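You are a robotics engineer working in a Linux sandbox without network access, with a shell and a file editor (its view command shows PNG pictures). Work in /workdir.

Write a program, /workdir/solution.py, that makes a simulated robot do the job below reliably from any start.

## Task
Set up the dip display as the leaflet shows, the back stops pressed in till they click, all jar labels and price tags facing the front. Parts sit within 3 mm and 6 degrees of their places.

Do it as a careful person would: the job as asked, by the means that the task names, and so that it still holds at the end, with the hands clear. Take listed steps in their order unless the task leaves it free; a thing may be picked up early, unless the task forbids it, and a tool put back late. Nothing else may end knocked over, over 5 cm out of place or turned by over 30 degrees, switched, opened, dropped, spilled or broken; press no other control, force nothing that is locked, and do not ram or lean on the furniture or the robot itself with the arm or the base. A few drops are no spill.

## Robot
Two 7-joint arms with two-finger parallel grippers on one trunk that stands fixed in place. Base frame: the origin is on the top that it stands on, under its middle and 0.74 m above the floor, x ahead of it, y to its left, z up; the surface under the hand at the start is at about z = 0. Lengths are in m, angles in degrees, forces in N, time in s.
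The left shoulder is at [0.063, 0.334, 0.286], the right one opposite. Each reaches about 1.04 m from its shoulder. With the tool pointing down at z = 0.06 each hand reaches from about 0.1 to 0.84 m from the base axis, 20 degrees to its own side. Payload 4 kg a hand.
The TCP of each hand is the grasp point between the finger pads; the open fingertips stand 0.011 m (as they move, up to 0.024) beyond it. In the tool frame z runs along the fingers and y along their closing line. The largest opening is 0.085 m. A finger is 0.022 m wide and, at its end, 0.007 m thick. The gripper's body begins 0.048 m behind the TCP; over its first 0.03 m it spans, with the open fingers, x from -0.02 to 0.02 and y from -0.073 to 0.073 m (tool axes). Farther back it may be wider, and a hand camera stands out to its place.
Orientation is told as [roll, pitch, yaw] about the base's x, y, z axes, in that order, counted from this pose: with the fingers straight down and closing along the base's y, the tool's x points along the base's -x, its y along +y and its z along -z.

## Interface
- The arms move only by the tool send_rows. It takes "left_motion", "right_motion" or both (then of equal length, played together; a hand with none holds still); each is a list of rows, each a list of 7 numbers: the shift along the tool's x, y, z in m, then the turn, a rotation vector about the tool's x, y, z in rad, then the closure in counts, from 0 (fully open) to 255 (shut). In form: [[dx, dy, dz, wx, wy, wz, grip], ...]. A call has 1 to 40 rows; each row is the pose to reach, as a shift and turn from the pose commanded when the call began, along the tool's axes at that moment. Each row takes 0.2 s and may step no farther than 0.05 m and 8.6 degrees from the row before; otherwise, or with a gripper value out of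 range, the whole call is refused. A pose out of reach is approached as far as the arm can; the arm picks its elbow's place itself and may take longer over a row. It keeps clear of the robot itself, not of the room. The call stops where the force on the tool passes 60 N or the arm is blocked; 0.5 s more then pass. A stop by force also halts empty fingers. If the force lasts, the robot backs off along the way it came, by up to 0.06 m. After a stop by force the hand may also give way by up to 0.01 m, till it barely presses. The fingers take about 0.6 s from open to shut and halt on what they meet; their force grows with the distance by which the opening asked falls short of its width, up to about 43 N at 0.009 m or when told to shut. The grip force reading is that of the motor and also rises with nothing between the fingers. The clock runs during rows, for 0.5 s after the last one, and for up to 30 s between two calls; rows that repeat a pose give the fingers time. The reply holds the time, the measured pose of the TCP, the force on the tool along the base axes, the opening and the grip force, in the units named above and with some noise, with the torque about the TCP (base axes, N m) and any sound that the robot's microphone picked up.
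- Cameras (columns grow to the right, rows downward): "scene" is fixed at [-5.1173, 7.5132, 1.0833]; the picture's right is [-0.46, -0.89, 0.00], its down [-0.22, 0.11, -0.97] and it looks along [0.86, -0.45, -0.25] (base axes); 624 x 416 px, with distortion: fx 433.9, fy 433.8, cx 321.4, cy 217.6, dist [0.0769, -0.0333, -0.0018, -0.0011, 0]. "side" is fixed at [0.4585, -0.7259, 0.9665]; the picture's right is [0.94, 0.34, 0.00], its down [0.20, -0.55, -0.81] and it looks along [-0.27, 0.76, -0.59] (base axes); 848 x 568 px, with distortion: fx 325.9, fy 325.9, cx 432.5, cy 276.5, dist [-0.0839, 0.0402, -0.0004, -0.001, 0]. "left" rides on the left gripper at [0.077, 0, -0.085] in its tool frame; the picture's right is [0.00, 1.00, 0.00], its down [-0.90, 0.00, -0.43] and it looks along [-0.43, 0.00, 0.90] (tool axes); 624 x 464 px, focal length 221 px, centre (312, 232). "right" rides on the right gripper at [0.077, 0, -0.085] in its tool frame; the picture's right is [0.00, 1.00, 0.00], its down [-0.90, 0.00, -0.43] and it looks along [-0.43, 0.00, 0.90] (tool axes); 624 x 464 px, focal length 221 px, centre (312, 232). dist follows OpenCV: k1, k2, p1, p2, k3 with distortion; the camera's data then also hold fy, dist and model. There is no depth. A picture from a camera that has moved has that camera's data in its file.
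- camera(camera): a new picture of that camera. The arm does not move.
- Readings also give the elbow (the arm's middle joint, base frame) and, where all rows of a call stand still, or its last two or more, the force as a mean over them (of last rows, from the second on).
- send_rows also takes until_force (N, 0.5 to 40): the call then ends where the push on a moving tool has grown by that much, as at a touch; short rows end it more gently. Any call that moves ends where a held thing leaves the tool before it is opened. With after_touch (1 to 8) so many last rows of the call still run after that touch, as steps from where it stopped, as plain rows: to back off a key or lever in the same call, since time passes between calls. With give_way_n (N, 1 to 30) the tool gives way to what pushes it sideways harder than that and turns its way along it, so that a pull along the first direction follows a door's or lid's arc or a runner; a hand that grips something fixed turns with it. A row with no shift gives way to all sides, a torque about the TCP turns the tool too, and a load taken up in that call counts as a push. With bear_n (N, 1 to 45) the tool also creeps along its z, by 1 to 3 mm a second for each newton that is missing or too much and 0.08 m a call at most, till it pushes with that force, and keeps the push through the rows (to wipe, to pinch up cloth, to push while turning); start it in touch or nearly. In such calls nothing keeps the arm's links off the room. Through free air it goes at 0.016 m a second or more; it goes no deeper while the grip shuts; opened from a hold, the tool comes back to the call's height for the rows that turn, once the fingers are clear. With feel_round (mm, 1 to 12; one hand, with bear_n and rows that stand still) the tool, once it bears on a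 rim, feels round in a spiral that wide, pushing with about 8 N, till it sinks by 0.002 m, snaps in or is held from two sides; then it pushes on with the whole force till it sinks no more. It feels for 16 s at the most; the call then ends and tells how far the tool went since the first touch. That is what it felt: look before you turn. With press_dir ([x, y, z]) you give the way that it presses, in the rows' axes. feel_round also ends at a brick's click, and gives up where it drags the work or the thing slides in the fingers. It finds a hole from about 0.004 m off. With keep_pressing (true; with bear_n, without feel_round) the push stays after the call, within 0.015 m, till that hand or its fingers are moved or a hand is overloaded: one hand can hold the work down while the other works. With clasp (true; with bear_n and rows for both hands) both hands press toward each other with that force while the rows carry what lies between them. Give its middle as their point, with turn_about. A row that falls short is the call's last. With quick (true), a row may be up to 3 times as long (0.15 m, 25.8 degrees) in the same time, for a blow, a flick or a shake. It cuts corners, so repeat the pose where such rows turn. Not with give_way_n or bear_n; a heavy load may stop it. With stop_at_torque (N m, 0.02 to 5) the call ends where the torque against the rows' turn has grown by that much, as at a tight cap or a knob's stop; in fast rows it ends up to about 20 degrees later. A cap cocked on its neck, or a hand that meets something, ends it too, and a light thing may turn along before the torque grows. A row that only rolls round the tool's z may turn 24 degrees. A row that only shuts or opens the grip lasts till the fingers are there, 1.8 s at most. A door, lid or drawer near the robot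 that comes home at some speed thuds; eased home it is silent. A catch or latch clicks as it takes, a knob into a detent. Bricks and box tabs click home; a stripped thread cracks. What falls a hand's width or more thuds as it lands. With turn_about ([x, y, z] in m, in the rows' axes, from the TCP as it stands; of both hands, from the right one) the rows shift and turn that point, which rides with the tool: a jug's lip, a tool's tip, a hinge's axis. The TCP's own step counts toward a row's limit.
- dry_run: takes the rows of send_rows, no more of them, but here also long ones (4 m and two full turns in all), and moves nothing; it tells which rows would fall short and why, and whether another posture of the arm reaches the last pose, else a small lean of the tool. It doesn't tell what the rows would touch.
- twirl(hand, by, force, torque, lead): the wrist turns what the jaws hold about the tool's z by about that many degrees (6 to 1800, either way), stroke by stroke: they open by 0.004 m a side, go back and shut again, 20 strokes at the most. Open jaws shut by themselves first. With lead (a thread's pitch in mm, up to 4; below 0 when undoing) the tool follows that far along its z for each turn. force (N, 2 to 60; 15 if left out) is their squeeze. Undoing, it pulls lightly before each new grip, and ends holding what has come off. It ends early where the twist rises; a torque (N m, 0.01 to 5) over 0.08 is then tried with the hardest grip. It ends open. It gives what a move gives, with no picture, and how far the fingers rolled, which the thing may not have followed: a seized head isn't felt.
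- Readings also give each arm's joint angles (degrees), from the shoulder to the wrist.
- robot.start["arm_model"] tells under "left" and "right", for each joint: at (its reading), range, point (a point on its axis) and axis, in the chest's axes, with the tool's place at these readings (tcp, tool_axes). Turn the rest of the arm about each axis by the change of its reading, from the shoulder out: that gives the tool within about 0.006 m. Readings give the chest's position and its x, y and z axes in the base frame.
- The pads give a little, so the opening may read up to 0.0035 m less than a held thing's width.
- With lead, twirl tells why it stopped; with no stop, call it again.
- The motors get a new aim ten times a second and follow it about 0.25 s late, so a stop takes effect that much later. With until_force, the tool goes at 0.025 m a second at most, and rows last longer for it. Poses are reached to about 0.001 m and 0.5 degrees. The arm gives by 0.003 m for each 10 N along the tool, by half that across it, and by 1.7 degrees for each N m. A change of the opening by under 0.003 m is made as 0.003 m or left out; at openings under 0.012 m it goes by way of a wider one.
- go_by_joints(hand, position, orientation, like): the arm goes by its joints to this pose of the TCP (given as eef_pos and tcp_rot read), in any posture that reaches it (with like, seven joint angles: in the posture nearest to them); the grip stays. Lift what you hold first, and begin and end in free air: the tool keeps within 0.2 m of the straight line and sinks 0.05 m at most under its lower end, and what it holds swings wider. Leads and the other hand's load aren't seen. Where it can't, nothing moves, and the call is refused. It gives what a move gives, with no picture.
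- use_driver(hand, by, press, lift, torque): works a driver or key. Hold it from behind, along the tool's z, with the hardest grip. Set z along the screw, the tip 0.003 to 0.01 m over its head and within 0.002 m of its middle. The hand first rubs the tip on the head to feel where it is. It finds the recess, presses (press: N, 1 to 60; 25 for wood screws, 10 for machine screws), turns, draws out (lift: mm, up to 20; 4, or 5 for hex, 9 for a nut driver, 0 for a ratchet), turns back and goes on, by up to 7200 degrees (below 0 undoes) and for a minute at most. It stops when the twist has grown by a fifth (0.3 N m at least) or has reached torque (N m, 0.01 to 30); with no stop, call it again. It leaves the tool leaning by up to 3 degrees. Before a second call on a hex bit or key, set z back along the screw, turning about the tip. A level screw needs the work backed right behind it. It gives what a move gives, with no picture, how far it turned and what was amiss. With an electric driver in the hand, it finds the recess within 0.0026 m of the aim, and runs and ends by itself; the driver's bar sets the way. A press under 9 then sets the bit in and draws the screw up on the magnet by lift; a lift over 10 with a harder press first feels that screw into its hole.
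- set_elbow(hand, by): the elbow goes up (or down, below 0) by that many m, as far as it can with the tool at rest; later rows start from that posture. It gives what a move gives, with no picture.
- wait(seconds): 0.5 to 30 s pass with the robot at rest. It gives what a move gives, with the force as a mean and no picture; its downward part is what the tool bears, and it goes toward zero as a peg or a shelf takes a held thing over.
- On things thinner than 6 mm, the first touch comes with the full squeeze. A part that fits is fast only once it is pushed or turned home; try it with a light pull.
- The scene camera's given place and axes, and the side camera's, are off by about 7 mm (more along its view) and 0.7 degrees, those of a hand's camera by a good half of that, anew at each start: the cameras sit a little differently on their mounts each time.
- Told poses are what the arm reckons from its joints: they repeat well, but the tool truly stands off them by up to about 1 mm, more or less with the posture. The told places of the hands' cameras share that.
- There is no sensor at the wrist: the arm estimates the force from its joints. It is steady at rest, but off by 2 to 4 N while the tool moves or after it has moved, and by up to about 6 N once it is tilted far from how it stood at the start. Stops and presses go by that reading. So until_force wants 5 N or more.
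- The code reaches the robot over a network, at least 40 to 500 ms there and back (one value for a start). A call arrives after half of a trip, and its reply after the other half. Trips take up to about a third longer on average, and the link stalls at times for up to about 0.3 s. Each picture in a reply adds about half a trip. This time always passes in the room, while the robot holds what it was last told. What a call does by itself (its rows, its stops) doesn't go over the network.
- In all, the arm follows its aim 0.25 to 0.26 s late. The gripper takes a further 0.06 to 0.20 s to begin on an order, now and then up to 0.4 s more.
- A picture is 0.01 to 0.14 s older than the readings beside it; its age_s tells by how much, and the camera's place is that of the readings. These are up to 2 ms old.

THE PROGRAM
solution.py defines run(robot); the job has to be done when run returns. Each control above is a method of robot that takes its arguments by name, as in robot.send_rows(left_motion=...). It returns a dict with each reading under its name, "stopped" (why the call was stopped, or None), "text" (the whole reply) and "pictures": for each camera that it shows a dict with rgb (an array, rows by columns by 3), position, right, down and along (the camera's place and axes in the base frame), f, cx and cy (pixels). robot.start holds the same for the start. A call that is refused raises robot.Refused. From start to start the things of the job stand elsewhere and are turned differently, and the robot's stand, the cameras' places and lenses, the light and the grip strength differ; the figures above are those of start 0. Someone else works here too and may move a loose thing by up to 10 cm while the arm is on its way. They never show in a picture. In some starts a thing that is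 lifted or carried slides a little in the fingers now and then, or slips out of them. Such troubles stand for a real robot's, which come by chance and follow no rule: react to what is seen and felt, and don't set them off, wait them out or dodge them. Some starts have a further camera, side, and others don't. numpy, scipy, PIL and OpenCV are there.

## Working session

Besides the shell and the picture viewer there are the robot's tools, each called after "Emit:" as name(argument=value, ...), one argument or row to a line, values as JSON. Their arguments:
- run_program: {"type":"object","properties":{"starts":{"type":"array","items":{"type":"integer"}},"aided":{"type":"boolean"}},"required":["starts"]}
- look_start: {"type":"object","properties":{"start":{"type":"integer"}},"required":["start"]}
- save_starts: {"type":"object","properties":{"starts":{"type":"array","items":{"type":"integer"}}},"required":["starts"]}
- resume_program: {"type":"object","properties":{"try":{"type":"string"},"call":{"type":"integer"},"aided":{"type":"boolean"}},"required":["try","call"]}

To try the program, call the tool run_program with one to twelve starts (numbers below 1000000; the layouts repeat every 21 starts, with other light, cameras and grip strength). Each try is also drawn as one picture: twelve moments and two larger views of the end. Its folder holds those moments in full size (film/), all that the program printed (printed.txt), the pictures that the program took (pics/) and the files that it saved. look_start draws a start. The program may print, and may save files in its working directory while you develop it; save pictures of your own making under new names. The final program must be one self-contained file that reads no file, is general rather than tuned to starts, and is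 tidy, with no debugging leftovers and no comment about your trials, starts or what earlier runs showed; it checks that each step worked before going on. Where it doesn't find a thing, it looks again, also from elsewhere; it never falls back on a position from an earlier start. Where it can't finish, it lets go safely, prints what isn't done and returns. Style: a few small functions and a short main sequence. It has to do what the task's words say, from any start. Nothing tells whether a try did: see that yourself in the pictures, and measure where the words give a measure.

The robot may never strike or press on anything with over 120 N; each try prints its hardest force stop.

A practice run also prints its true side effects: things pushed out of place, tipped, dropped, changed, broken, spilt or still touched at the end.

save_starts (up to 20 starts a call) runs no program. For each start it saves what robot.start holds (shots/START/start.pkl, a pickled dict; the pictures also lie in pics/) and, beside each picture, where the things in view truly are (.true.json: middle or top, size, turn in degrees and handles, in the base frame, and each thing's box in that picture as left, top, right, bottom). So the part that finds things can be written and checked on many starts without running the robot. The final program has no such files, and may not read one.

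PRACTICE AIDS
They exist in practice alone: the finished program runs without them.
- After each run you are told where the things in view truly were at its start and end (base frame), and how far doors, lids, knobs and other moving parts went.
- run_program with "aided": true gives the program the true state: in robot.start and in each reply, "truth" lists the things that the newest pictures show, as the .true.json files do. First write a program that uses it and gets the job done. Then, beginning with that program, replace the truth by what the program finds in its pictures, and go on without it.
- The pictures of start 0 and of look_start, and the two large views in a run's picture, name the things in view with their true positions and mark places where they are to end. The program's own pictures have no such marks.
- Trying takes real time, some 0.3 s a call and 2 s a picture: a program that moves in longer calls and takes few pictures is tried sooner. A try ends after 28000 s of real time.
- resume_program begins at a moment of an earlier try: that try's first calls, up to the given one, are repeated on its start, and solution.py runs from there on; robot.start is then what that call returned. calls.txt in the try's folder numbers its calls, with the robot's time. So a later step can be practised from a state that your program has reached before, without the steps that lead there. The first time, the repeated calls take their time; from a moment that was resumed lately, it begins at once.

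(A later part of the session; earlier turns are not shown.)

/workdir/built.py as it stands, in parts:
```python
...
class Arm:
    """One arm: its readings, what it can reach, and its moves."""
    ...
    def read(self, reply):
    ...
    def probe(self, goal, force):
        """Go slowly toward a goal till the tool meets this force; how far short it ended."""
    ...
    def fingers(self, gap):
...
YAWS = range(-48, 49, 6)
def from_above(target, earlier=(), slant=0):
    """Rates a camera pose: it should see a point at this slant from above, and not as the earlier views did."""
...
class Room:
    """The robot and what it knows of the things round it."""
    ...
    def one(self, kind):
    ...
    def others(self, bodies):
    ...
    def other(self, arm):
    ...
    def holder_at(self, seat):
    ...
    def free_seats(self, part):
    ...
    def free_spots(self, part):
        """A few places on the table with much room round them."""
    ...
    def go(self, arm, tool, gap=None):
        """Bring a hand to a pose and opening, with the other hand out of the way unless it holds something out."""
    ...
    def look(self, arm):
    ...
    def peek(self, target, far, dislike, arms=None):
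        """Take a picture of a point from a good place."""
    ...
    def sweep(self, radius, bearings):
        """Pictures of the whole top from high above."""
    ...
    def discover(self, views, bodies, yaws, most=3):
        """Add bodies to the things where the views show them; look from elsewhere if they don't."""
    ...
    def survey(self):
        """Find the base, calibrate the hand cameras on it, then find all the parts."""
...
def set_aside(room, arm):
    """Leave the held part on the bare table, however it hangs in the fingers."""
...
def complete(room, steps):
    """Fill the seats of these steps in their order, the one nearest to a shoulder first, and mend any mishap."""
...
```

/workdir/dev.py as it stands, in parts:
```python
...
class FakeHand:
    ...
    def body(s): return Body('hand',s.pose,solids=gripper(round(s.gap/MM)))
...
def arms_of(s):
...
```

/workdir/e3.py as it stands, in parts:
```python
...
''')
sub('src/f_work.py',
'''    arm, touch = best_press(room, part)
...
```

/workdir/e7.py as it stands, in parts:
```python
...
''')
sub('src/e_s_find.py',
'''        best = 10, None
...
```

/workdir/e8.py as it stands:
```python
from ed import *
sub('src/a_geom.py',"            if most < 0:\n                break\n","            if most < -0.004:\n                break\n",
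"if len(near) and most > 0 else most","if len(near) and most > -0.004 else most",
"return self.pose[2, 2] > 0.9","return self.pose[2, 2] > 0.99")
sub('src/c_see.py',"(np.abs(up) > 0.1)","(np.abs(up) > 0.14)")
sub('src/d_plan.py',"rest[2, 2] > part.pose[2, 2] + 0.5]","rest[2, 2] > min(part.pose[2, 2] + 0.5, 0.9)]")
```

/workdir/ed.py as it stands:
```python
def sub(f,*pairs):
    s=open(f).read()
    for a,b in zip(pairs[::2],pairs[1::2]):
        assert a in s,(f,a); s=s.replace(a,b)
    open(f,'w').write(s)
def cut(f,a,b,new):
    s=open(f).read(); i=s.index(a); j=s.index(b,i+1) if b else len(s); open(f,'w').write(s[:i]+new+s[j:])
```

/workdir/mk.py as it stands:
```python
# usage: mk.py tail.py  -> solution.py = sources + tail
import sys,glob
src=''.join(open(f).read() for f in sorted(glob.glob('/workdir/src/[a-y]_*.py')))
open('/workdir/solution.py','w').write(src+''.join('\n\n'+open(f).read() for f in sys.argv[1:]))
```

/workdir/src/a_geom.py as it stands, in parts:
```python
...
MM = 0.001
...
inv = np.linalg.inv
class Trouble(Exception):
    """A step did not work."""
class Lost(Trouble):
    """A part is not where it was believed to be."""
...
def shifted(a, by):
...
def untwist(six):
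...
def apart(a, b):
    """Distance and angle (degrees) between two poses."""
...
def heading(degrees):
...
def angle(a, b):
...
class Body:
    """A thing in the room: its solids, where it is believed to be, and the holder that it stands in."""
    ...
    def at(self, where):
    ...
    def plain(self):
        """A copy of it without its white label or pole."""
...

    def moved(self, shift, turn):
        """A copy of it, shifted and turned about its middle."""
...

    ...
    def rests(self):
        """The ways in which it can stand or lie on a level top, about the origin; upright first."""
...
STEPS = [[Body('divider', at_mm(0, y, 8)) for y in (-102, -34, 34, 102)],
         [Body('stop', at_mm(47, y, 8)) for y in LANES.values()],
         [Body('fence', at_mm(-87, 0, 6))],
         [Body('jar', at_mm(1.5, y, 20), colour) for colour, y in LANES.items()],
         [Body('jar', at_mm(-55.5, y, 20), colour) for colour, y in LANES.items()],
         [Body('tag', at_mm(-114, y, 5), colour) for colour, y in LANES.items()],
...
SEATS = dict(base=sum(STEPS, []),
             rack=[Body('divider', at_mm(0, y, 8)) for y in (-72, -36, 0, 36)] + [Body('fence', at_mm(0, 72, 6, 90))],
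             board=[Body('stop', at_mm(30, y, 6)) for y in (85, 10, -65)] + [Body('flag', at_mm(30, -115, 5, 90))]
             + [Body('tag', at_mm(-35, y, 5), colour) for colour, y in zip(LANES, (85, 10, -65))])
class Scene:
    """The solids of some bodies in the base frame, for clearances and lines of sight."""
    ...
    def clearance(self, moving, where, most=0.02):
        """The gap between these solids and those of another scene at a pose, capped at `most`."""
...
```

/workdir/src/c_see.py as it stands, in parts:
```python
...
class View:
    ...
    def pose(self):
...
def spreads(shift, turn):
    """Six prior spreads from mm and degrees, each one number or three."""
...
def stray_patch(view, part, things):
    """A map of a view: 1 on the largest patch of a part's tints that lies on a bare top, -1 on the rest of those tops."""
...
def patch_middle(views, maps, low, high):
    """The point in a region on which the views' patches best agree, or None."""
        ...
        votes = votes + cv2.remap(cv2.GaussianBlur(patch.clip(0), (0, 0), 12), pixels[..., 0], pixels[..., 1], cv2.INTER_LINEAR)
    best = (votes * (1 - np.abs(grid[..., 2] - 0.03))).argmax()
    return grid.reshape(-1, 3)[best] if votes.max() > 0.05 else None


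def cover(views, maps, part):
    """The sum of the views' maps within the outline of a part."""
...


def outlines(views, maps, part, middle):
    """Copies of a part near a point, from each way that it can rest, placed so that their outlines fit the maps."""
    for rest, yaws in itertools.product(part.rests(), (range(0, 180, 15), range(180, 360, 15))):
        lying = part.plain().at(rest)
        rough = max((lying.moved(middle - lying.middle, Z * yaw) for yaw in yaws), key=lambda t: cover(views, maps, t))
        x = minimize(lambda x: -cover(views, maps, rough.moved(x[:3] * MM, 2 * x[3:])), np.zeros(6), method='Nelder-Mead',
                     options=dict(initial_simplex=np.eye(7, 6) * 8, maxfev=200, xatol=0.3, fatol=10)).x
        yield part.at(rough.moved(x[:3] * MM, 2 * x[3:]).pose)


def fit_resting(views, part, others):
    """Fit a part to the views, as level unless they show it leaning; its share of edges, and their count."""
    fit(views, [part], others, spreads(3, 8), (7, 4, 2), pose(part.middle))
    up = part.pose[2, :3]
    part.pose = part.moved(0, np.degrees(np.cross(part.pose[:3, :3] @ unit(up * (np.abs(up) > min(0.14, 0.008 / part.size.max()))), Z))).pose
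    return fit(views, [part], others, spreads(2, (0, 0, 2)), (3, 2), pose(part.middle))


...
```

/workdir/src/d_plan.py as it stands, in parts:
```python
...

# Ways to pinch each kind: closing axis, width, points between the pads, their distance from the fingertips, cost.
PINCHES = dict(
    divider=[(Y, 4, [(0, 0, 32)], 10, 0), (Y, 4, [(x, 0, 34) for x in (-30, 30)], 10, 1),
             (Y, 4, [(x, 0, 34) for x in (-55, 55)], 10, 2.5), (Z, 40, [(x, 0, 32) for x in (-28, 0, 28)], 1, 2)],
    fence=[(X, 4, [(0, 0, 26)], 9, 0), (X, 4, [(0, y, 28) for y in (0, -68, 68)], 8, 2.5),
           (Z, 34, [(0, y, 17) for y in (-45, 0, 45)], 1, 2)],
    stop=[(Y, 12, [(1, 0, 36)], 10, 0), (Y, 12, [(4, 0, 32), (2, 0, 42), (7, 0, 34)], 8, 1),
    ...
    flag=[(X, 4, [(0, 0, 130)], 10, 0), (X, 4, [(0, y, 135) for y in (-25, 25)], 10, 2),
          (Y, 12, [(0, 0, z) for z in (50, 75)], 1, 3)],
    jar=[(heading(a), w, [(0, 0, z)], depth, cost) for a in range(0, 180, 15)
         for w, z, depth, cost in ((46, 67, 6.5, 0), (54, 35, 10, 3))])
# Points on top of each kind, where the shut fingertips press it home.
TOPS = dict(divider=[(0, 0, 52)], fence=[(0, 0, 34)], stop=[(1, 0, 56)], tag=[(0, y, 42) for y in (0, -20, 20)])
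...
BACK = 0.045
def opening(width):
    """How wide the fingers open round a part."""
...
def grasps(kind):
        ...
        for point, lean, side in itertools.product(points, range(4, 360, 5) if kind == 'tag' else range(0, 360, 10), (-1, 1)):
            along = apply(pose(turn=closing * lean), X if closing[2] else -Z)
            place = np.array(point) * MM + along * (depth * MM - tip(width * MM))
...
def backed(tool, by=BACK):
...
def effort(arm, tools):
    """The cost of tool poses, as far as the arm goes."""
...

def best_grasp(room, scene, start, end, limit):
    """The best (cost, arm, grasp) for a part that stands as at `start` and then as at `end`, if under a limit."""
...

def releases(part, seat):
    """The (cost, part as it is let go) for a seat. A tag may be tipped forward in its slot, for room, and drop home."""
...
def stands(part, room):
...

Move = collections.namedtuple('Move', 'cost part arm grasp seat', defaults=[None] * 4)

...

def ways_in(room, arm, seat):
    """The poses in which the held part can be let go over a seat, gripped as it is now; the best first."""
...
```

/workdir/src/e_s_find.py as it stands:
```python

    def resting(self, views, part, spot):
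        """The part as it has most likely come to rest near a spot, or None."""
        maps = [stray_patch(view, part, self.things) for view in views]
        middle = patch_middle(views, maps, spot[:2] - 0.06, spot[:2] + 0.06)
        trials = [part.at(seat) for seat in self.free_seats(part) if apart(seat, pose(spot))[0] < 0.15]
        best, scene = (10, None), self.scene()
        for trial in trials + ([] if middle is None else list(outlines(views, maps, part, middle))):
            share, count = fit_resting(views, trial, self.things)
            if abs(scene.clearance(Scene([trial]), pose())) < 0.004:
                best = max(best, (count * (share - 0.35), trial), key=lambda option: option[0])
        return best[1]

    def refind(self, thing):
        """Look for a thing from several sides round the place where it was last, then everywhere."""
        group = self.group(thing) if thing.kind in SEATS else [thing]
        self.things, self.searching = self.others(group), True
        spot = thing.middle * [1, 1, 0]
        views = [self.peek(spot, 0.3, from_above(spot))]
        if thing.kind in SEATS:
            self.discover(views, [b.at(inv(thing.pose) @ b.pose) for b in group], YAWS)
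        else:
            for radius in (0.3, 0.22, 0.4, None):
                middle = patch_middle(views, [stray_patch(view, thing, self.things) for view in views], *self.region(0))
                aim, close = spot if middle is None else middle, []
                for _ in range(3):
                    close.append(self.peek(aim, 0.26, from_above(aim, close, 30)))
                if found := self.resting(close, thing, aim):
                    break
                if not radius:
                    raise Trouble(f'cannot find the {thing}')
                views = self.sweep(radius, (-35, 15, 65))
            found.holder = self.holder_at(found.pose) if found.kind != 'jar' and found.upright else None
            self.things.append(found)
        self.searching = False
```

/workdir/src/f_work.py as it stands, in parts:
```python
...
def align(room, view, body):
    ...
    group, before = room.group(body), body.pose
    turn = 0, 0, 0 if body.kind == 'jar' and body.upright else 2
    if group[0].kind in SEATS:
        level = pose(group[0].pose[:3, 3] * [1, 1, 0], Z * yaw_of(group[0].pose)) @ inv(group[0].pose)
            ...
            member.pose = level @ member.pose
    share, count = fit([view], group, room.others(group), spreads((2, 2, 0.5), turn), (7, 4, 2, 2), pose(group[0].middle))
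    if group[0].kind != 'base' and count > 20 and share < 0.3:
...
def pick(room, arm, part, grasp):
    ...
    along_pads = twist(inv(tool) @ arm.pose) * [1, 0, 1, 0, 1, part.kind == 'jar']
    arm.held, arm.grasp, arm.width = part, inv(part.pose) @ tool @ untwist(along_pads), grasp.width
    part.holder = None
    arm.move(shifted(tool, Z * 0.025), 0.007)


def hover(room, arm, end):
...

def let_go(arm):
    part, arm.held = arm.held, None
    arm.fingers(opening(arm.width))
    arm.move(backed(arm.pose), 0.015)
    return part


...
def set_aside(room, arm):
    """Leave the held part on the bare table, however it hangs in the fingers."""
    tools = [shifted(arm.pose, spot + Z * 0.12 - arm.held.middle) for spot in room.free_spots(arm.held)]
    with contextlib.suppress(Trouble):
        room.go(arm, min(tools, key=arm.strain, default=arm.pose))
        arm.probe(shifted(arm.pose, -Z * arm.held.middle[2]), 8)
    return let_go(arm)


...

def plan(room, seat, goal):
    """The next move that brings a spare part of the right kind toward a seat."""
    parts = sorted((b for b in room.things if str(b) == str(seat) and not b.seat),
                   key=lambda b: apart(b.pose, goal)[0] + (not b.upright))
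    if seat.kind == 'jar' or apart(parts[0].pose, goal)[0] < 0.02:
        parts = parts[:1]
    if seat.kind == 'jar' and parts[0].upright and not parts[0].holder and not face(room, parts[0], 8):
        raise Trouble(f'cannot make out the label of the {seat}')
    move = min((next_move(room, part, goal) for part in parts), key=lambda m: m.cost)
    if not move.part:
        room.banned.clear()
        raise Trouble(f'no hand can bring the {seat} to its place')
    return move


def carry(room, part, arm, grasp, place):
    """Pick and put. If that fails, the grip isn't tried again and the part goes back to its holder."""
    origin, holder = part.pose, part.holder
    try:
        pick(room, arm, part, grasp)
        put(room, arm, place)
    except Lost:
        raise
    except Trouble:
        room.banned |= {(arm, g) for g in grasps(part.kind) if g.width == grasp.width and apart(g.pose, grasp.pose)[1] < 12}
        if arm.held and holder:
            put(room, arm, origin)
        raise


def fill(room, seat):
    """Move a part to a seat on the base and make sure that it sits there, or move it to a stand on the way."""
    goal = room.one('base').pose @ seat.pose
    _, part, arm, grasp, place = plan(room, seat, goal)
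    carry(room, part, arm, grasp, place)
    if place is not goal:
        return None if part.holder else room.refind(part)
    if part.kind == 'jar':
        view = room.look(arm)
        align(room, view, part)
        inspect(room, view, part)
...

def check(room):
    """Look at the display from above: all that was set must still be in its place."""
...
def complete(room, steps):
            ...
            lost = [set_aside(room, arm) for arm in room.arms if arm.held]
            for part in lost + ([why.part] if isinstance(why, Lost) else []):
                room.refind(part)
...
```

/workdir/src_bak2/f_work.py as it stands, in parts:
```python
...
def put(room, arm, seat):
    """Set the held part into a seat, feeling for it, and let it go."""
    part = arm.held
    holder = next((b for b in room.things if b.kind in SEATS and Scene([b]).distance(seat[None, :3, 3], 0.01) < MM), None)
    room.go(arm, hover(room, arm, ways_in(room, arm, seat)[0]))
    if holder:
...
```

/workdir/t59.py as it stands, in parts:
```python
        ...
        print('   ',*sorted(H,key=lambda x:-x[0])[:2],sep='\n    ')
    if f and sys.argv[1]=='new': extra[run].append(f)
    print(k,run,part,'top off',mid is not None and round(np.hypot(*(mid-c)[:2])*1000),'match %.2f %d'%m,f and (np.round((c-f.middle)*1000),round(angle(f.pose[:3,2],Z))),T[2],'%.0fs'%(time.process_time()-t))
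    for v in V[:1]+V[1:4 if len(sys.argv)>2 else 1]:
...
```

View /workdir/m1.png

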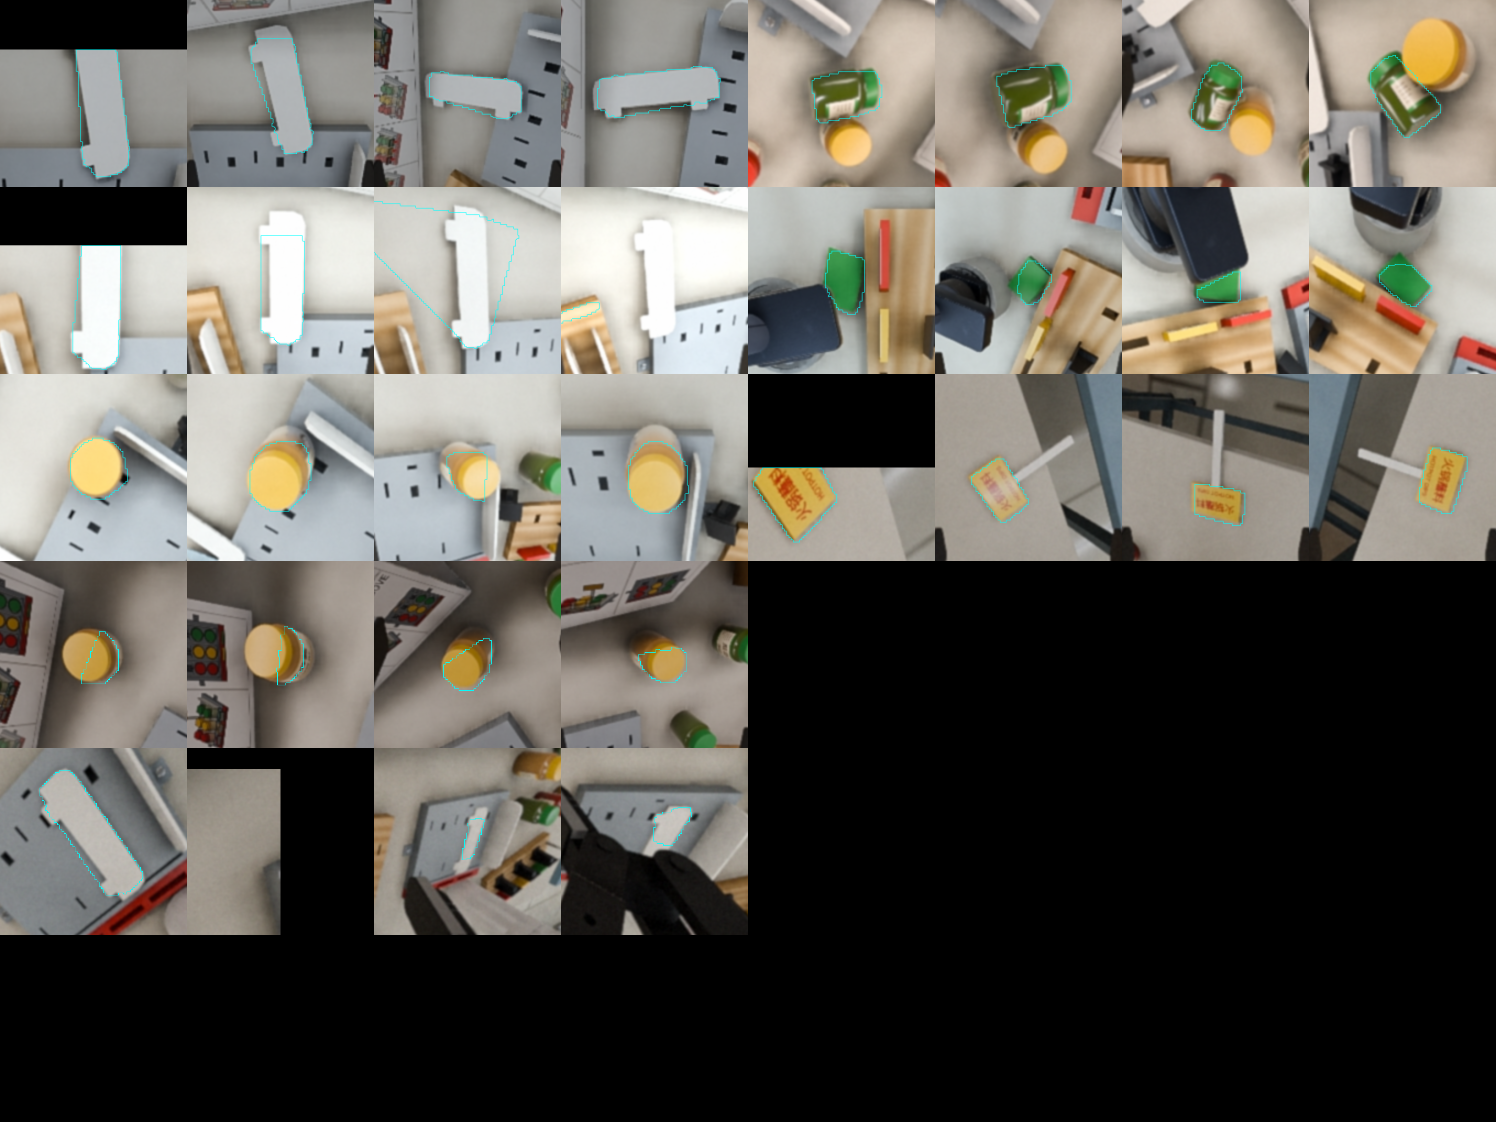

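```bash
cd /workdir; python - <<'E'
from ed import *
cut('src/c_see.py','    best = (votes * (1 - np.abs(grid','def cover(','''    votes *= 1 - np.abs(grid[..., 2] - 0.03)
    best = grid[votes == votes.max()][0]
    near = (votes > 0.8 * votes.max()) & (np.linalg.norm(grid - best, axis=-1) < 0.15)
    return grid[near].mean(0) if votes.max() > 0.05 else None


''')
cut('src/c_see.py','def outlines(','def fit_resting(','''def outlines(views, maps, part, middle):
    """Copies of a part near a point whose outlines fit the maps: level and leaning, from each way that it can rest."""
    def moved(body, x):
        return body.moved(x[:3] * MM, 2 * np.r_[x[4:], 0, 0][:2] @ [X, Y] + 2 * x[3] * Z)

    for rest, yaws in itertools.product(part.rests(), (range(0, 180, 15), range(180, 360, 15))):
        lying = part.plain().at(rest)
        trial = max((lying.moved(middle - lying.middle, Z * yaw) for yaw in yaws), key=lambda t: cover(views, maps, t))
        for free in (4, 6):
            options = dict(initial_simplex=np.eye(free + 1, free) * 8, maxfev=30 * free, xatol=0.3, fatol=10)
            trial = moved(trial, minimize(lambda x: -cover(views, maps, moved(trial, x)), np.zeros(free),
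                                          method='Nelder-Mead', options=options).x)
            yield part.at(trial.pose)


''')
cut('src/e_s_find.py','    def resting(',None,'''    def resting(self, views, part, spot):
        """The part as it has most likely come to rest near a spot, or None."""
        maps = [stray_patch(view, part, self.things) for view in views]
        middle = patch_middle(views, maps, spot[:2] - 0.08, spot[:2] + 0.08)
        trials = [part.at(seat) for seat in self.free_seats(part) if apart(seat, pose(spot))[0] < 0.25]
        best, tops = (10, None), Scene([b for b in self.things if b.holder or b.kind in ('table', *SEATS)])
        for trial in trials + ([] if middle is None else list(outlines(views, maps, part, middle))):
            share, count = fit_resting(views, trial, self.things)
            gap = tops.clearance(Scene([trial]), pose())
            if abs(gap) < 0.006:
                best = max(best, (count * (share - 0.35), trial), key=lambda option: option[0])
        return best[1]

    def find(self, part):
        """Look for a part from several sides round the place where it was last, then everywhere."""
        aim = part.middle * [1, 1, 0]
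        views, region = [self.peek(aim, 0.36, from_above(aim))], (aim[:2] - 0.2, aim[:2] + 0.2)
        for radius in (0.3, 0.22, 0.4, None):
            middle = patch_middle(views, [stray_patch(view, part, self.things) for view in views], *region)
            aim, close = aim if middle is None else middle, []
            for _ in range(3):
                close.append(self.peek(aim, 0.26, from_above(aim, close, 30)))
            if found := self.resting(close, part, aim):
                found.holder = self.holder_at(found.pose) if found.kind != 'jar' and found.upright else None
                return self.things.append(found)
            if radius:
                views, region = self.sweep(radius, (-35, 15, 65)), self.region(0)
        raise Trouble(f'cannot find the {part}')

    def refind(self, thing):
        """Forget where a part, or a holder with all in it, is, and find it again."""
        group = self.group(thing) if thing.kind in SEATS else [thing]
        self.things, self.searching = self.others(group), True
        if thing.kind in SEATS:
            view = self.peek(thing.middle, 0.3, from_above(thing.middle))
            self.discover([view], [b.at(inv(thing.pose) @ b.pose) for b in group], YAWS)
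        else:
            self.find(thing)
        self.searching = False

    def place_backdrop(self):
        """The cartons and the leaflet count as standing close behind the base, but not where a loose part is."""
        backdrop, parts = self.one('backdrop'), Scene([b for b in self.things if b.kind in PINCHES])
        backdrop.pose = self.one('table').pose
        while parts.clearance(Scene([backdrop]), pose(), MM) < 0:
            backdrop.pose = shifted(backdrop.pose, X * 0.005)
''')
sub('src/d_plan.py','''# Ways to pinch each kind''','''def by_edges(face, height, points):
    """Pinches across the top and the bottom edge of a lying plate, squarely or aslant."""
    return [(cos * Z + sin * face, height * cos + 4 * abs(sin), points, 1 + height / 2 * abs(sin), 2 + 8 * abs(sin))
            for cos, sin, _ in map(heading, range(-30, 31, 10))]


# Ways to pinch each kind''',
"(Z, 40, [(x, 0, 32) for x in (-28, 0, 28)], 1, 2)],","*by_edges(Y, 40, [(x, 0, 32) for x in (-28, 0, 28)]),\n             *by_edges(Y, 52, [(x, 0, 26) for x in (-55, 55)])],",
"(Z, 34, [(0, y, 17) for y in (-45, 0, 45)], 1, 2)],","*by_edges(X, 34, [(0, y, 17) for y in (-85, -45, 0, 45, 85)])],",
"(Y, 12, [(0, 0, z) for z in (50, 75)], 1, 3)],","(Y, 12, [(0, 0, z) for z in (55, 80)], 1, 3), *by_edges(X, 50, [(0, y, 130) for y in (-27, 27)])],",
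"((46, 67, 6.5, 0), (54, 35, 10, 3))])","((46, 67, 6.5, 0), (54, 35, 10, 3))] + [(Z, 74, [(0, 0, 37)], 8, 6)])",
"X if closing[2] else -Z)","next(a for a in (-Z, X, Y) if abs(a @ closing) < 1e-6))")
cut('src/d_plan.py','def best_grasp(','def releases(','''def best_grasp(room, arms, stages, limit):
    """The best (cost, arm, grasp) under a limit that serves at all stages, each a part as it stands and its scene."""
    options, rough = grasps(stages[0][0].kind), []
    poses = np.array([g.pose for g in options])
    for arm in arms:
        costs = [g.cost + arm.idle for g in options] + sum(effort(arm, part.pose @ poses) for part, _ in stages)
        rough += [(costs[k], arm, options[k]) for k in np.flatnonzero(costs < limit) if (arm, options[k]) not in room.banned]
    best = limit, None, None
    for cost, arm, grasp in sorted(rough, key=lambda option: option[0]):
        for stage in stages:
            cost += tightness(arm, grasp, *stage) if cost < best[0] else 0
        best = (cost, arm, grasp) if cost < best[0] else best
    return best if best[1] else (np.inf, None, None)


''')
cut('src/d_plan.py','Move = collections','def ways_in(','''def passes(part):
    """Leaning poses in the air between the arms, in which one hand can pass a part to the other."""
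    leaning = [part.at(pose(turn=heading(toward) * 45) @ pose(turn=Z * spin))
               for toward in (0, 30, 150, 180, 210, 330) for spin in range(0, 360, 30)]
    return [body.moved(np.array([0.36, 0, 0.24]) - body.middle, 0) for body in leaning]


Move = collections.namedtuple('Move', 'cost part arm grasp seat before', defaults=[None] * 5)


def next_move(room, part, goal):
    """The best move toward a goal: there at once, to a stand on the way, or by way of the other hand."""
    def hop(start, seat, ends, limit, before=None):
        arms, near, move = room.arms, scene, Move(np.inf)
        if before:
            hand = Body('hand', start.pose @ before.grasp.pose, solids=before.grasp.hand().solids)
            arms, near = [room.other(before.arm)], Scene([hand.moved(shift * 0.006, 0) for shift in (*np.eye(3), *-np.eye(3))])
        for extra, end in ends:
            cost, arm, grasp = best_grasp(room, arms, [(end, scene), (start, near)], min(limit, move.cost) - extra)
            move = Move(cost + extra, part, arm, grasp, seat, before) if arm else move
        return move

    def better(move, extra):
        return min(best, move._replace(cost=move.cost + extra), key=lambda m: m.cost)

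    scene, here = room.scene(part), part.at(part.pose)
    unsure = part.kind in ('jar', 'tag') and not part.upright  # set up and looked at before it goes to its goal
    home, *seats = [(extra, seat, releases(part, seat)) for extra, seat in [(0, goal)] + stands(part, room)]
    best = Move(np.inf) if unsure else hop(here, *home[1:], np.inf)
    for extra, seat, ends in seats if best.cost > 9 else ():
        first = hop(here, seat, ends, best.cost - extra)
        if first.arm:
            rest = 0 if unsure else hop(part.at(seat), *home[1:], best.cost - extra - first.cost).cost
            best = better(first, extra + rest)
    seats += [home] * (not unsure)
    for aloft in passes(part) if not part.upright and seats else ():
        give = hop(here, aloft.pose, [(4, aloft)], best.cost - min(extra for extra, *_ in seats))
        for extra, seat, ends in seats if give.arm else ():
            best = better(hop(aloft, seat, ends, best.cost - extra - give.cost, give), extra + give.cost)
    return best


''')
sub('src/f_work.py','''    arm.held, arm.grasp, arm.width = part, inv(part.pose) @ tool @ untwist(along_pads), grasp.width
    part.holder = None
''','''    arm.held, arm.grasp, arm.width = part, inv(part.pose) @ tool @ untwist(along_pads), grasp.width
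    part.holder = None
    if room.other(arm).held:
        let_go(room.other(arm), 0.11)
''','''def let_go(arm):
    part, arm.held = arm.held, None
    arm.fingers(opening(arm.width))
    arm.move(backed(arm.pose), 0.015)
    return part
''','''def let_go(arm, back=BACK):
    arm.held = None
    arm.fingers(opening(arm.width))
    arm.move(backed(arm.pose, back), 0.015)
''','''    tools = [shifted(arm.pose, spot + Z * 0.12 - arm.held.middle) for spot in room.free_spots(arm.held)]
''','''    part = arm.held
    tools = [shifted(arm.pose, spot + Z * 0.12 - part.middle) for spot in room.free_spots(part)]
''','''        arm.probe(shifted(arm.pose, -Z * arm.held.middle[2]), 8)
    return let_go(arm)
''','''        arm.probe(shifted(arm.pose, -Z * part.middle[2]), 8)
    let_go(arm)
    return part
''','''    turn = 0, 0, 0 if body.kind == 'jar' and body.upright else 2
''','''    shift, turn = (2, 2, 0.5), (0, 0, 0 if body.kind == 'jar' and body.upright else 2)
    if any(arm.held is body for arm in room.arms):
        shift, turn = 3, 5
''',"spreads((2, 2, 0.5), turn), (7, 4, 2, 2)","spreads(shift, turn), (7, 4, 2, 2)")
cut('src/f_work.py','def plan(','def check(','''def plan(room, seat, goal):
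    """The next move that brings a spare part of the right kind toward a seat. A fallen one is taken first."""
    room.place_backdrop()
    spares = sorted((b for b in room.things if str(b) == str(seat) and not b.seat), key=lambda b: apart(b.pose, goal)[0])
    astray = [b for b in spares if not b.upright or not b.holder and b.pose[2, 3] > 0.01 or apart(b.pose, goal)[0] < 0.02]
    for parts in [astray[:1]] + ([[b] for b in spares] if seat.kind == 'jar' else [spares]):
        moves = [next_move(room, part, goal if readable(room, part) else pose(room.free_spots(part)[0])) for part in parts]
        if any(move.part for move in moves):
            return min(moves, key=lambda move: move.cost)
    room.banned.clear()
    raise Trouble(f'no hand can bring the {seat} to its place')


def readable(room, part):
    """False for a standing jar whose label can't be made out where it is."""
    return part.kind != 'jar' or not part.upright or bool(part.holder) or face(room, part, 8)


def carry(room, move):
    """Pick a part, and put it down or hold it out. If that fails, it goes back to its holder and the grip is banned."""
    _, part, arm, grasp, place, before = move
    if before:
        carry(room, before)
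    origin, holder = part.pose, part.holder
    try:
        pick(room, arm, part, grasp)
        if place[2, 3] > 0.15:
            room.go(arm, place @ arm.grasp)
        else:
            put(room, arm, place)
    except Lost:
        raise
    except Trouble:
        room.banned |= {(arm, g) for g in grasps(part.kind) if g.width == grasp.width and apart(g.pose, grasp.pose)[1] < 12}
        if arm.held and holder:
            put(room, arm, origin)
        raise


def fill(room, seat):
    """Move a part to a seat on the base and make sure that it sits there, or move it to a stand on the way."""
    goal = room.one('base').pose @ seat.pose
    move = plan(room, seat, goal)
    part = move.part
    carry(room, move)
    if move.seat is not goal:
        if not part.holder:
            room.refind(part)
        return
    if part.kind == 'jar':
        view = room.look(move.arm)
        align(room, view, part)
        inspect(room, view, part)
        check_label(room, part)
    elif part.kind in TOPS and not (part.kind == 'stop' and move.arm.clicked):
        press(room, part)
    part.seat = seat
    room.banned.clear()


''')
sub('src/f_work.py',"for part in lost + ([why.part] if isinstance(why, Lost) else []):","for part in dict.fromkeys(lost + ([why.part] if isinstance(why, Lost) else [])):")
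s=open('t59.py').read()
s=s.replace("    print(k,run,part,","""    if f and os.environ.get('PLAN'):
        r.things=W+[f]; r.arms=arms_of(int(run[-2:])%21 if int(run[-2:])%21<20 else 0); r.banned=set(); r.searching=False
        r.frame=[Body('trunk',pose())]+[Body('column',pose(a.shoulder)) for a in r.arms]; r.place_backdrop()
        seat=[s for s in empty(r,SEATS['base']) if str(s)==str(f)][0]; t=time.process_time(); mv=next_move(r,f,r.one('base').pose@seat.pose)
        g=lambda m:'%s w%d %s lean%d->%s'%(m.arm.name,m.grasp.width*1000,(m.grasp.pose[:3,3]*1000).round(),angle(m.grasp.pose[:3,2],-Z),(m.seat[:3,3]*1000).round())
        print('     plan %.1f'%mv.cost,mv.before and g(mv.before),mv.part and g(mv),'%.0fs'%(time.process_time()-t))
    print(k,run,part,""").replace("    if f and sys.argv[1]=='new': extra[run].append(f)\n","")
open('t59.py','w').write(s)
E
export OMP_NUM_THREADS=1; PLAN=1 python t59.py new > o1.txt 2>&1 & PLAN=1 python t59.py old > o2.txt 2>&1; wait; cat o1.txt o2.txt | sed 's/array//g; s/np.float64//g; s/  */ /g; s/\.\([],) ]\)/\1/g; s/match //' | grep "[0-9a-z]" | awk '/^ plan/{p=$0; next}{print $0 p; p=""}' | grep -v ", 0) 0 [0-9]*s plan [0-9]" | cut -c1-190
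```

```text
Traceback (most recent call last):
 File "/workdir/t59.py", line 34, in <module>
 seat=[s for s in empty(r,SEATS['base']) if str(s)==str(f)][0]; t=time.process_time(); mv=next_move(r,f,r.one('base').pose@seat.pose)
 File "/workdir/built.py", line 1140, in next_move
 for aloft in passes(part) if not part.upright and seats else ():
 File "/workdir/built.py", line 1109, in passes
 return [body.moved(np.([0.36, 0, 0.24]) - body.middle, 0) for body in leaning]
 File "/workdir/built.py", line 253, in moved
 return self.at(pose(self.middle + shift, turn) @ shifted(self.pose, -self.middle))
 File "/workdir/built.py", line 35, in pose
 out[:3, :3] = turn if np.ndim(turn) == 2 else cv2.Rodrigues(np.radians(np.(turn, float)))[0]
cv2.error: OpenCV(4.12.0) /io/opencv/modules/calib3d/src/calibration_base.cpp:131: error: (-2:Unspecified error) in function 'void cv::Rodrigues(cv::InputArray, cv::OutputArray, cv::OutputAr
> Input matrix must be 1x3 or 3x1 for a rotation vector, or 3x3 for a rotation matrix:
> '((srcSz == Size(3, 1) || srcSz == Size(1, 3)) && srccn == 1) || (srcSz == Size(1, 1) && srccn == 3) || (srcSz == Size(3, 3) && srccn == 1)'
> where
> 'srcSz' is [1 x 4]
Traceback (most recent call last):
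 File "/workdir/t59.py", line 34, in <module>
 seat=[s for s in empty(r,SEATS['base']) if str(s)==str(f)][0]; t=time.process_time(); mv=next_move(r,f,r.one('base').pose@seat.pose)
 File "/workdir/built.py", line 1140, in next_move
 for aloft in passes(part) if not part.upright and seats else ():
 File "/workdir/built.py", line 1109, in passes
 return [body.moved(np.([0.36, 0, 0.24]) - body.middle, 0) for body in leaning]
 File "/workdir/built.py", line 253, in moved
 return self.at(pose(self.middle + shift, turn) @ shifted(self.pose, -self.middle))
 File "/workdir/built.py", line 35, in pose
 out[:3, :3] = turn if np.ndim(turn) == 2 else cv2.Rodrigues(np.radians(np.(turn, float)))[0]
cv2.error: OpenCV(4.12.0) /io/opencv/modules/calib3d/src/calibration_base.cpp:131: error: (-2:Unspecified error) in function 'void cv::Rodrigues(cv::InputArray, cv::OutputArray, cv::OutputAr
> Input matrix must be 1x3 or 3x1 for a rotation vector, or 3x3 for a rotation matrix:
> '((srcSz == Size(3, 1) || srcSz == Size(1, 3)) && srccn == 1) || (srcSz == Size(1, 1) && srccn == 3) || (srcSz == Size(3, 3) && srccn == 1)'
> where
> 'srcSz' is [1 x 4]
```

```bash
cd /workdir; python - <<'E'
from ed import *
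sub('src/a_geom.py',"def moved(self, shift, turn):","def moved(self, shift, turn=(0, 0, 0)):")
sub('src/d_plan.py',"- body.middle, 0) for body","- body.middle) for body","hand.moved(shift * 0.006, 0)","hand.moved(shift * 0.006)")
E
cat > fmt.sh <<'E'
cat o1.txt o2.txt | sed 's/array//g; s/np.float64//g; s/  */ /g; s/\.\([],) ]\)/\1/g; s/match //' | grep "[0-9a-z]" | awk '/^ plan/{p=$0; next}{print $0 p; p=""}' | grep -v ", 0) 0 [0-9]*s plan [0-9]" | sed 's/top off [0-9]* //; s/ None//' | cut -c1-190 | head -60
E
export OMP_NUM_THREADS=1; PLAN=1 timeout 560 python -u t59.py new > o1.txt 2>&1 & PLAN=1 timeout 560 python -u t59.py old > o2.txt 2>&1; wait; sh fmt.sh
```

```text
0 86 divider 0.91 342 (([-0, 1, 0]), 90) 92 37s plan 13.6 left w40 [-28 22 32] lean90->[360 18 222] right w4 [30 0 49] lean0->[291 165 9] 37s
1 86 stop 0.96 275 (([ 0, -0, 1]), 90) 90 10s plan 12.4 right w12 [15 0 41] lean70->[360 -22 218] left w44 [-11 0 79] lean9->[338 267 9] 10s
2 86 fence 0.67 421 (([0, 1, 2]), 90) 90 28s plan 14.0 left w34 [-19 -82 20] lean80->[354 10 228] right w4 [ 0 0 42] lean0->[204 200 7] 28s
3 86 flag 0.86 466 (([0, 0, 0]), 90) 89 28s plan 16.2 right w50 [-18 -17 130] lean90->[387 -47 185] left w4 [ 0 30 149] lean19->[371 199 6] 28s
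4 86 yellow tag 0.86 438 (([ 2, -0, 2]), 90) 90 335s plan -6.9 right w56 [-18 0 34] lean91->[360 -15 225] left w9 [ 0 0 44] lean0->[440 95 0] 335s
4 024_start49 red jar 0.57 199 (([1, 1, 1]), 90) 90 84s plan -8.7 right w54 [-9 0 40] lean59->[280 360 0] 84s
7 025_start44 yellow jar 0.78 179 (([-0, 0, 0]), 90) 90 33s plan -13.2 left w46 [-11 -3 77] lean50->[360 -65 0] 33s
8 025_start44 red tag 0.72 201 (([ 0, -0, 1]), 90) 90 119s plan -5.8 left w56 [18 0 31] lean94->[360 15 225] right w9 [ 0 0 44] lean0->[ 440 -345 0] 119s
10 025_start44 yellow tag 0.84 225 (([-1, -0, 1]), 90) 90 79s plan -8.5 left w56 [19 0 37] lean79->[360 15 225] right w9 [ 0 0 44] lean0->[ 440 -345 0] 79s
```

```bash
cd /workdir; python - <<'E'
from ed import *
cut('src/d_plan.py','def best_grasp(','    best = limit, None','''@functools.lru_cache(1000)
def efforts(arm, part):
    return effort(arm, part.pose @ np.array([grasp.pose for grasp in grasps(part.kind)]))


def best_grasp(room, arms, stages, limit):
    """The best (cost, arm, grasp) under a limit that serves at all stages, each a part as it stands and its scene."""
    options, rough = grasps(stages[0][0].kind), []
    for arm in arms:
        costs = np.array([g.cost for g in options]) + arm.idle + sum(efforts(arm, part) for part, _ in stages)
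        rough += [(costs[k], arm, options[k]) for k in np.flatnonzero(costs < limit) if (arm, options[k]) not in room.banned]
''')
cut('src/d_plan.py','def next_move(','def ways_in(','''def next_move(room, part, goal):
    """The best move toward a goal: there at once, to a stand on the way, or by way of the other hand."""
    def hop(start, seat, ends, limit, arms=room.arms):
        move = Move(np.inf)
        for extra, end in ends:
            cost, arm, grasp = best_grasp(room, arms, [start, (end, scene)], min(limit, move.cost) - extra)
            move = Move(cost + extra, part, arm, grasp, seat) if arm else move
        return move

    def better(move, extra):
        return min(best, move._replace(cost=move.cost + extra), key=lambda m: m.cost)

    scene = room.scene(part)
    here = part.at(part.pose), scene
    unsure = part.kind in ('jar', 'tag') and not part.upright  # set up and looked at before it goes to its goal
    home, *seats = [(extra, seat, releases(part, seat)) for extra, seat in [(0, goal)] + stands(part, room)]
    best = Move(np.inf) if unsure else hop(here, *home[1:], np.inf)
    for extra, seat, ends in seats if best.cost > 9 else ():
        first = hop(here, seat, ends, best.cost - extra)
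        if first.arm:
            rest = 0 if unsure else hop((part.at(seat), scene), *home[1:], best.cost - extra - first.cost).cost
            best = better(first, extra + rest)
    seats += [home] * (not unsure)
    limit = best.cost - min((extra for extra, *_ in seats), default=0) - 4
    gives = [] if part.upright else [hop(here, aloft.pose, [(4, aloft)], limit) for aloft in passes(part)]
    for give in sorted((give for give in gives if give.arm), key=lambda give: give.cost)[:16]:
        hand = Body('hand', give.seat @ give.grasp.pose, solids=give.grasp.hand().solids)
        aloft = part.at(give.seat), Scene([hand.moved(shift * 0.006) for shift in (*np.eye(3), *-np.eye(3))])
        for extra, seat, ends in seats:
            take = hop(aloft, seat, ends, best.cost - extra - give.cost, [room.other(give.arm)])
            best = better(take._replace(before=give), extra + give.cost)
    return best


''')
sub('src/d_plan.py',"        for stage in stages:","        for stage in stages[::-1]:")
E
export OMP_NUM_THREADS=1; PLAN=1 timeout 560 python -u t59.py new > o1.txt 2>&1 & PLAN=1 timeout 560 python -u t59.py old > o2.txt 2>&1; wait; sh fmt.sh
```

```text
0 86 divider 0.91 342 (([-0, 1, 0]), 90) 92 8s plan 13.6 left w40 [-28 22 32] lean90->[360 18 222] right w4 [30 0 49] lean0->[291 165 9] 8s
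1 86 stop 0.96 275 (([ 0, -0, 1]), 90) 90 2s plan 12.4 right w12 [15 0 41] lean70->[360 -22 218] left w44 [-11 0 79] lean9->[338 267 9] 2s
2 86 fence 0.67 421 (([0, 1, 2]), 90) 90 10s plan 14.0 left w34 [-19 -82 20] lean80->[354 10 228] right w4 [ 0 0 42] lean0->[204 200 7] 10s
3 86 flag 0.86 466 (([0, 0, 0]), 90) 89 20s plan 16.2 right w50 [-18 -17 130] lean90->[387 -47 185] left w4 [ 0 30 149] lean19->[371 199 6] 20s
4 86 yellow tag 0.86 438 (([ 2, -0, 2]), 90) 90 47s plan -6.9 right w56 [-18 0 34] lean91->[360 -15 225] left w9 [ 0 0 44] lean0->[440 95 0] 47s
5 86 green jar 0.71 156 (([ 1, -1, 3]), 90) 90 38s plan -4.8 right w74 [-7 0 37] lean90->[373 -23 214] left w46 [-5 0 82] lean19->[440 95 0] 38s
6 89 divider 0.97 347 (([ 1, 0, -1]), 86) 90 8s plan 14.4 left w40 [-28 22 32] lean90->[369 16 222] right w4 [33 0 48] lean9->[240 216 9] 8s
7 89 stop 0.84 248 (([-1, -0, -1]), 113) 111 7s plan inf None 7s
8 89 fence 0.40 492 (([-1, -0, -1]), 86) 106 42s plan inf None 42s
9 89 green tag 0.71 255 (([-1, -0, 1]), 90) 90 123s plan 17.7 left w56 [21 0 31] lean74->[367 13 225] right w9 [ 0 -9 52] lean28->[ 280 -294 0] 123s
11 91 divider 0.80 420 (([-0, -1, -0]), 116) 118 80s plan 30.0 left w51 [-55 15 23] lean100->[369 16 222] right w4 [ 3 0 46] lean9->[ 290 -202 8] 80s
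13 91 fence 0.93 354 (([-1, -0, 0]), 90) 90 37s plan 15.4 right w34 [ 23 -85 17] lean90->[354 -10 228] left w4 [ 0 0 42] lean0->[ 203 -100 6] 37s
14 91 flag 0.59 425 (([ 61, 27, -75]), 0) 90 0s plan 0.0 right w4 [ 0 0 145] lean0->[ 370 -100 5] 0s
15 91 yellow tag 0.87 213 (([-0, 1, 4]), 90) 90 48s plan -4.6 left w56 [22 0 30] lean79->[353 13 225] right w9 [ 0 -6 42] lean23->[400 120 0] 48s
4 024_start49 red jar 0.57 199 (([1, 1, 1]), 90) 90 6s plan -8.7 right w54 [-9 0 40] lean59->[280 360 0] 6s
7 025_start44 yellow jar 0.78 179 (([-0, 0, 0]), 90) 90 0s plan -13.2 left w46 [-11 -3 77] lean50->[360 -65 0] 0s
8 025_start44 red tag 0.72 201 (([ 0, -0, 1]), 90) 90 71s plan -5.8 left w56 [18 0 31] lean94->[360 15 225] right w9 [ 0 0 44] lean0->[ 440 -345 0] 71s
10 025_start44 yellow tag 0.84 225 (([-1, -0, 1]), 90) 90 22s plan -8.5 left w56 [19 0 37] lean79->[360 15 225] right w9 [ 0 0 44] lean0->[ 440 -345 0] 22s
12 025_start44 green tag 0.95 295 (([-0, 0, 1]), 90) 90 81s plan 17.4 right w42 [20 14 21] lean90->[367 -13 225] left w56 [ 6 0 56] lean14->[ 320 -185 0] 81s
16 025_start49 green tag 0.92 438 (([ 1, -0, 2]), 90) 90 18s plan inf None 18s
17 025_start49 yellow tag 0.52 405 (([-4, 0, -8]), 27) 155 8s plan -16.4 right w9 [ 0 16 54] lean10->[400 120 0] 8s
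18 025_start49 red tag 0.79 480 (([-2, -0, 1]), 90) 90 25s plan 14.9 left w56 [-18 2 36] lean91->[360 15 225] right w9 [ 0 0 44] lean0->[400 120 0] 25s
19 026_start77 divider 0.90 186 (([-2, -3, -2]), 90) 90 22s plan 14.5 left w52 [-55 20 26] lean90->[369 16 222] right w4 [ 5 0 46] lean19->[ 240 -284 8] 22s
```

```bash
cd /workdir; cat > tail_inject.py <<'E'
_rng=np.random.default_rng(); _doomed={}
_follow0=Arm.follow
def _follow1(arm,path):
    if arm.held and _doomed.get(arm.held.kind,0) and len(path)>1 and sys._getframe(1).f_code.co_name=='travel' and arm.held.upright:
        _doomed[arm.held.kind]-=1; _follow0(arm,path[:_rng.integers(1,len(path)+1)]); part=arm.held; arm.held=None
        print('INJECT drop',_fmt(part)); arm.fingers(arm.width+0.008); raise Lost(part,'was dropped on purpose')
    _follow0(arm,path)
Arm.follow=_follow1
_find0=Room.find
def _find1(room,thing):
    _find0(room,thing); print('   FOUND',_fmt(room.things[-1]),_versus(room.things[-1]))
Room.find=_find1
_fmt0=_fmt
def _fmt(v):
    if isinstance(v,Move): return ('' if not v.before else _fmt(v.before)+' THEN ')+' '.join(map(_fmt0,(v.cost,v.arm,v.grasp,v.seat)))
    return _fmt0(v)
def _run(robot):
    room=Room(robot); room.survey(); r=_rng.integers
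    for seat in (STEPS[0][r(4)],STEPS[1][r(3)],STEPS[2][0],*_rng.choice(STEPS[3],2,replace=False),STEPS[5][r(3)],STEPS[6][0]):
        _doomed[seat.kind]=1
        try: complete(room,[[seat]]); print('END OK',seat,_versus([b for b in room.things if b.seat is seat][0]))
        except Trouble as e:
            print('END FAIL',seat,e); room.searching=False
            for a in room.arms:
                if a.held: room.things=room.others([set_aside(room,a)])
E
sed -i 's/if l.startswith((.Stopped.,.END.,.Mishap.)))/if l.startswith(("Stopped","END","Mishap")) and "purpose" not in l)/; s/\[:420\]/[:700]/' tail_log.py; python mk.py tail_log.py tail_inject.py; python -c "import solution"
```

```text
(no output)
```

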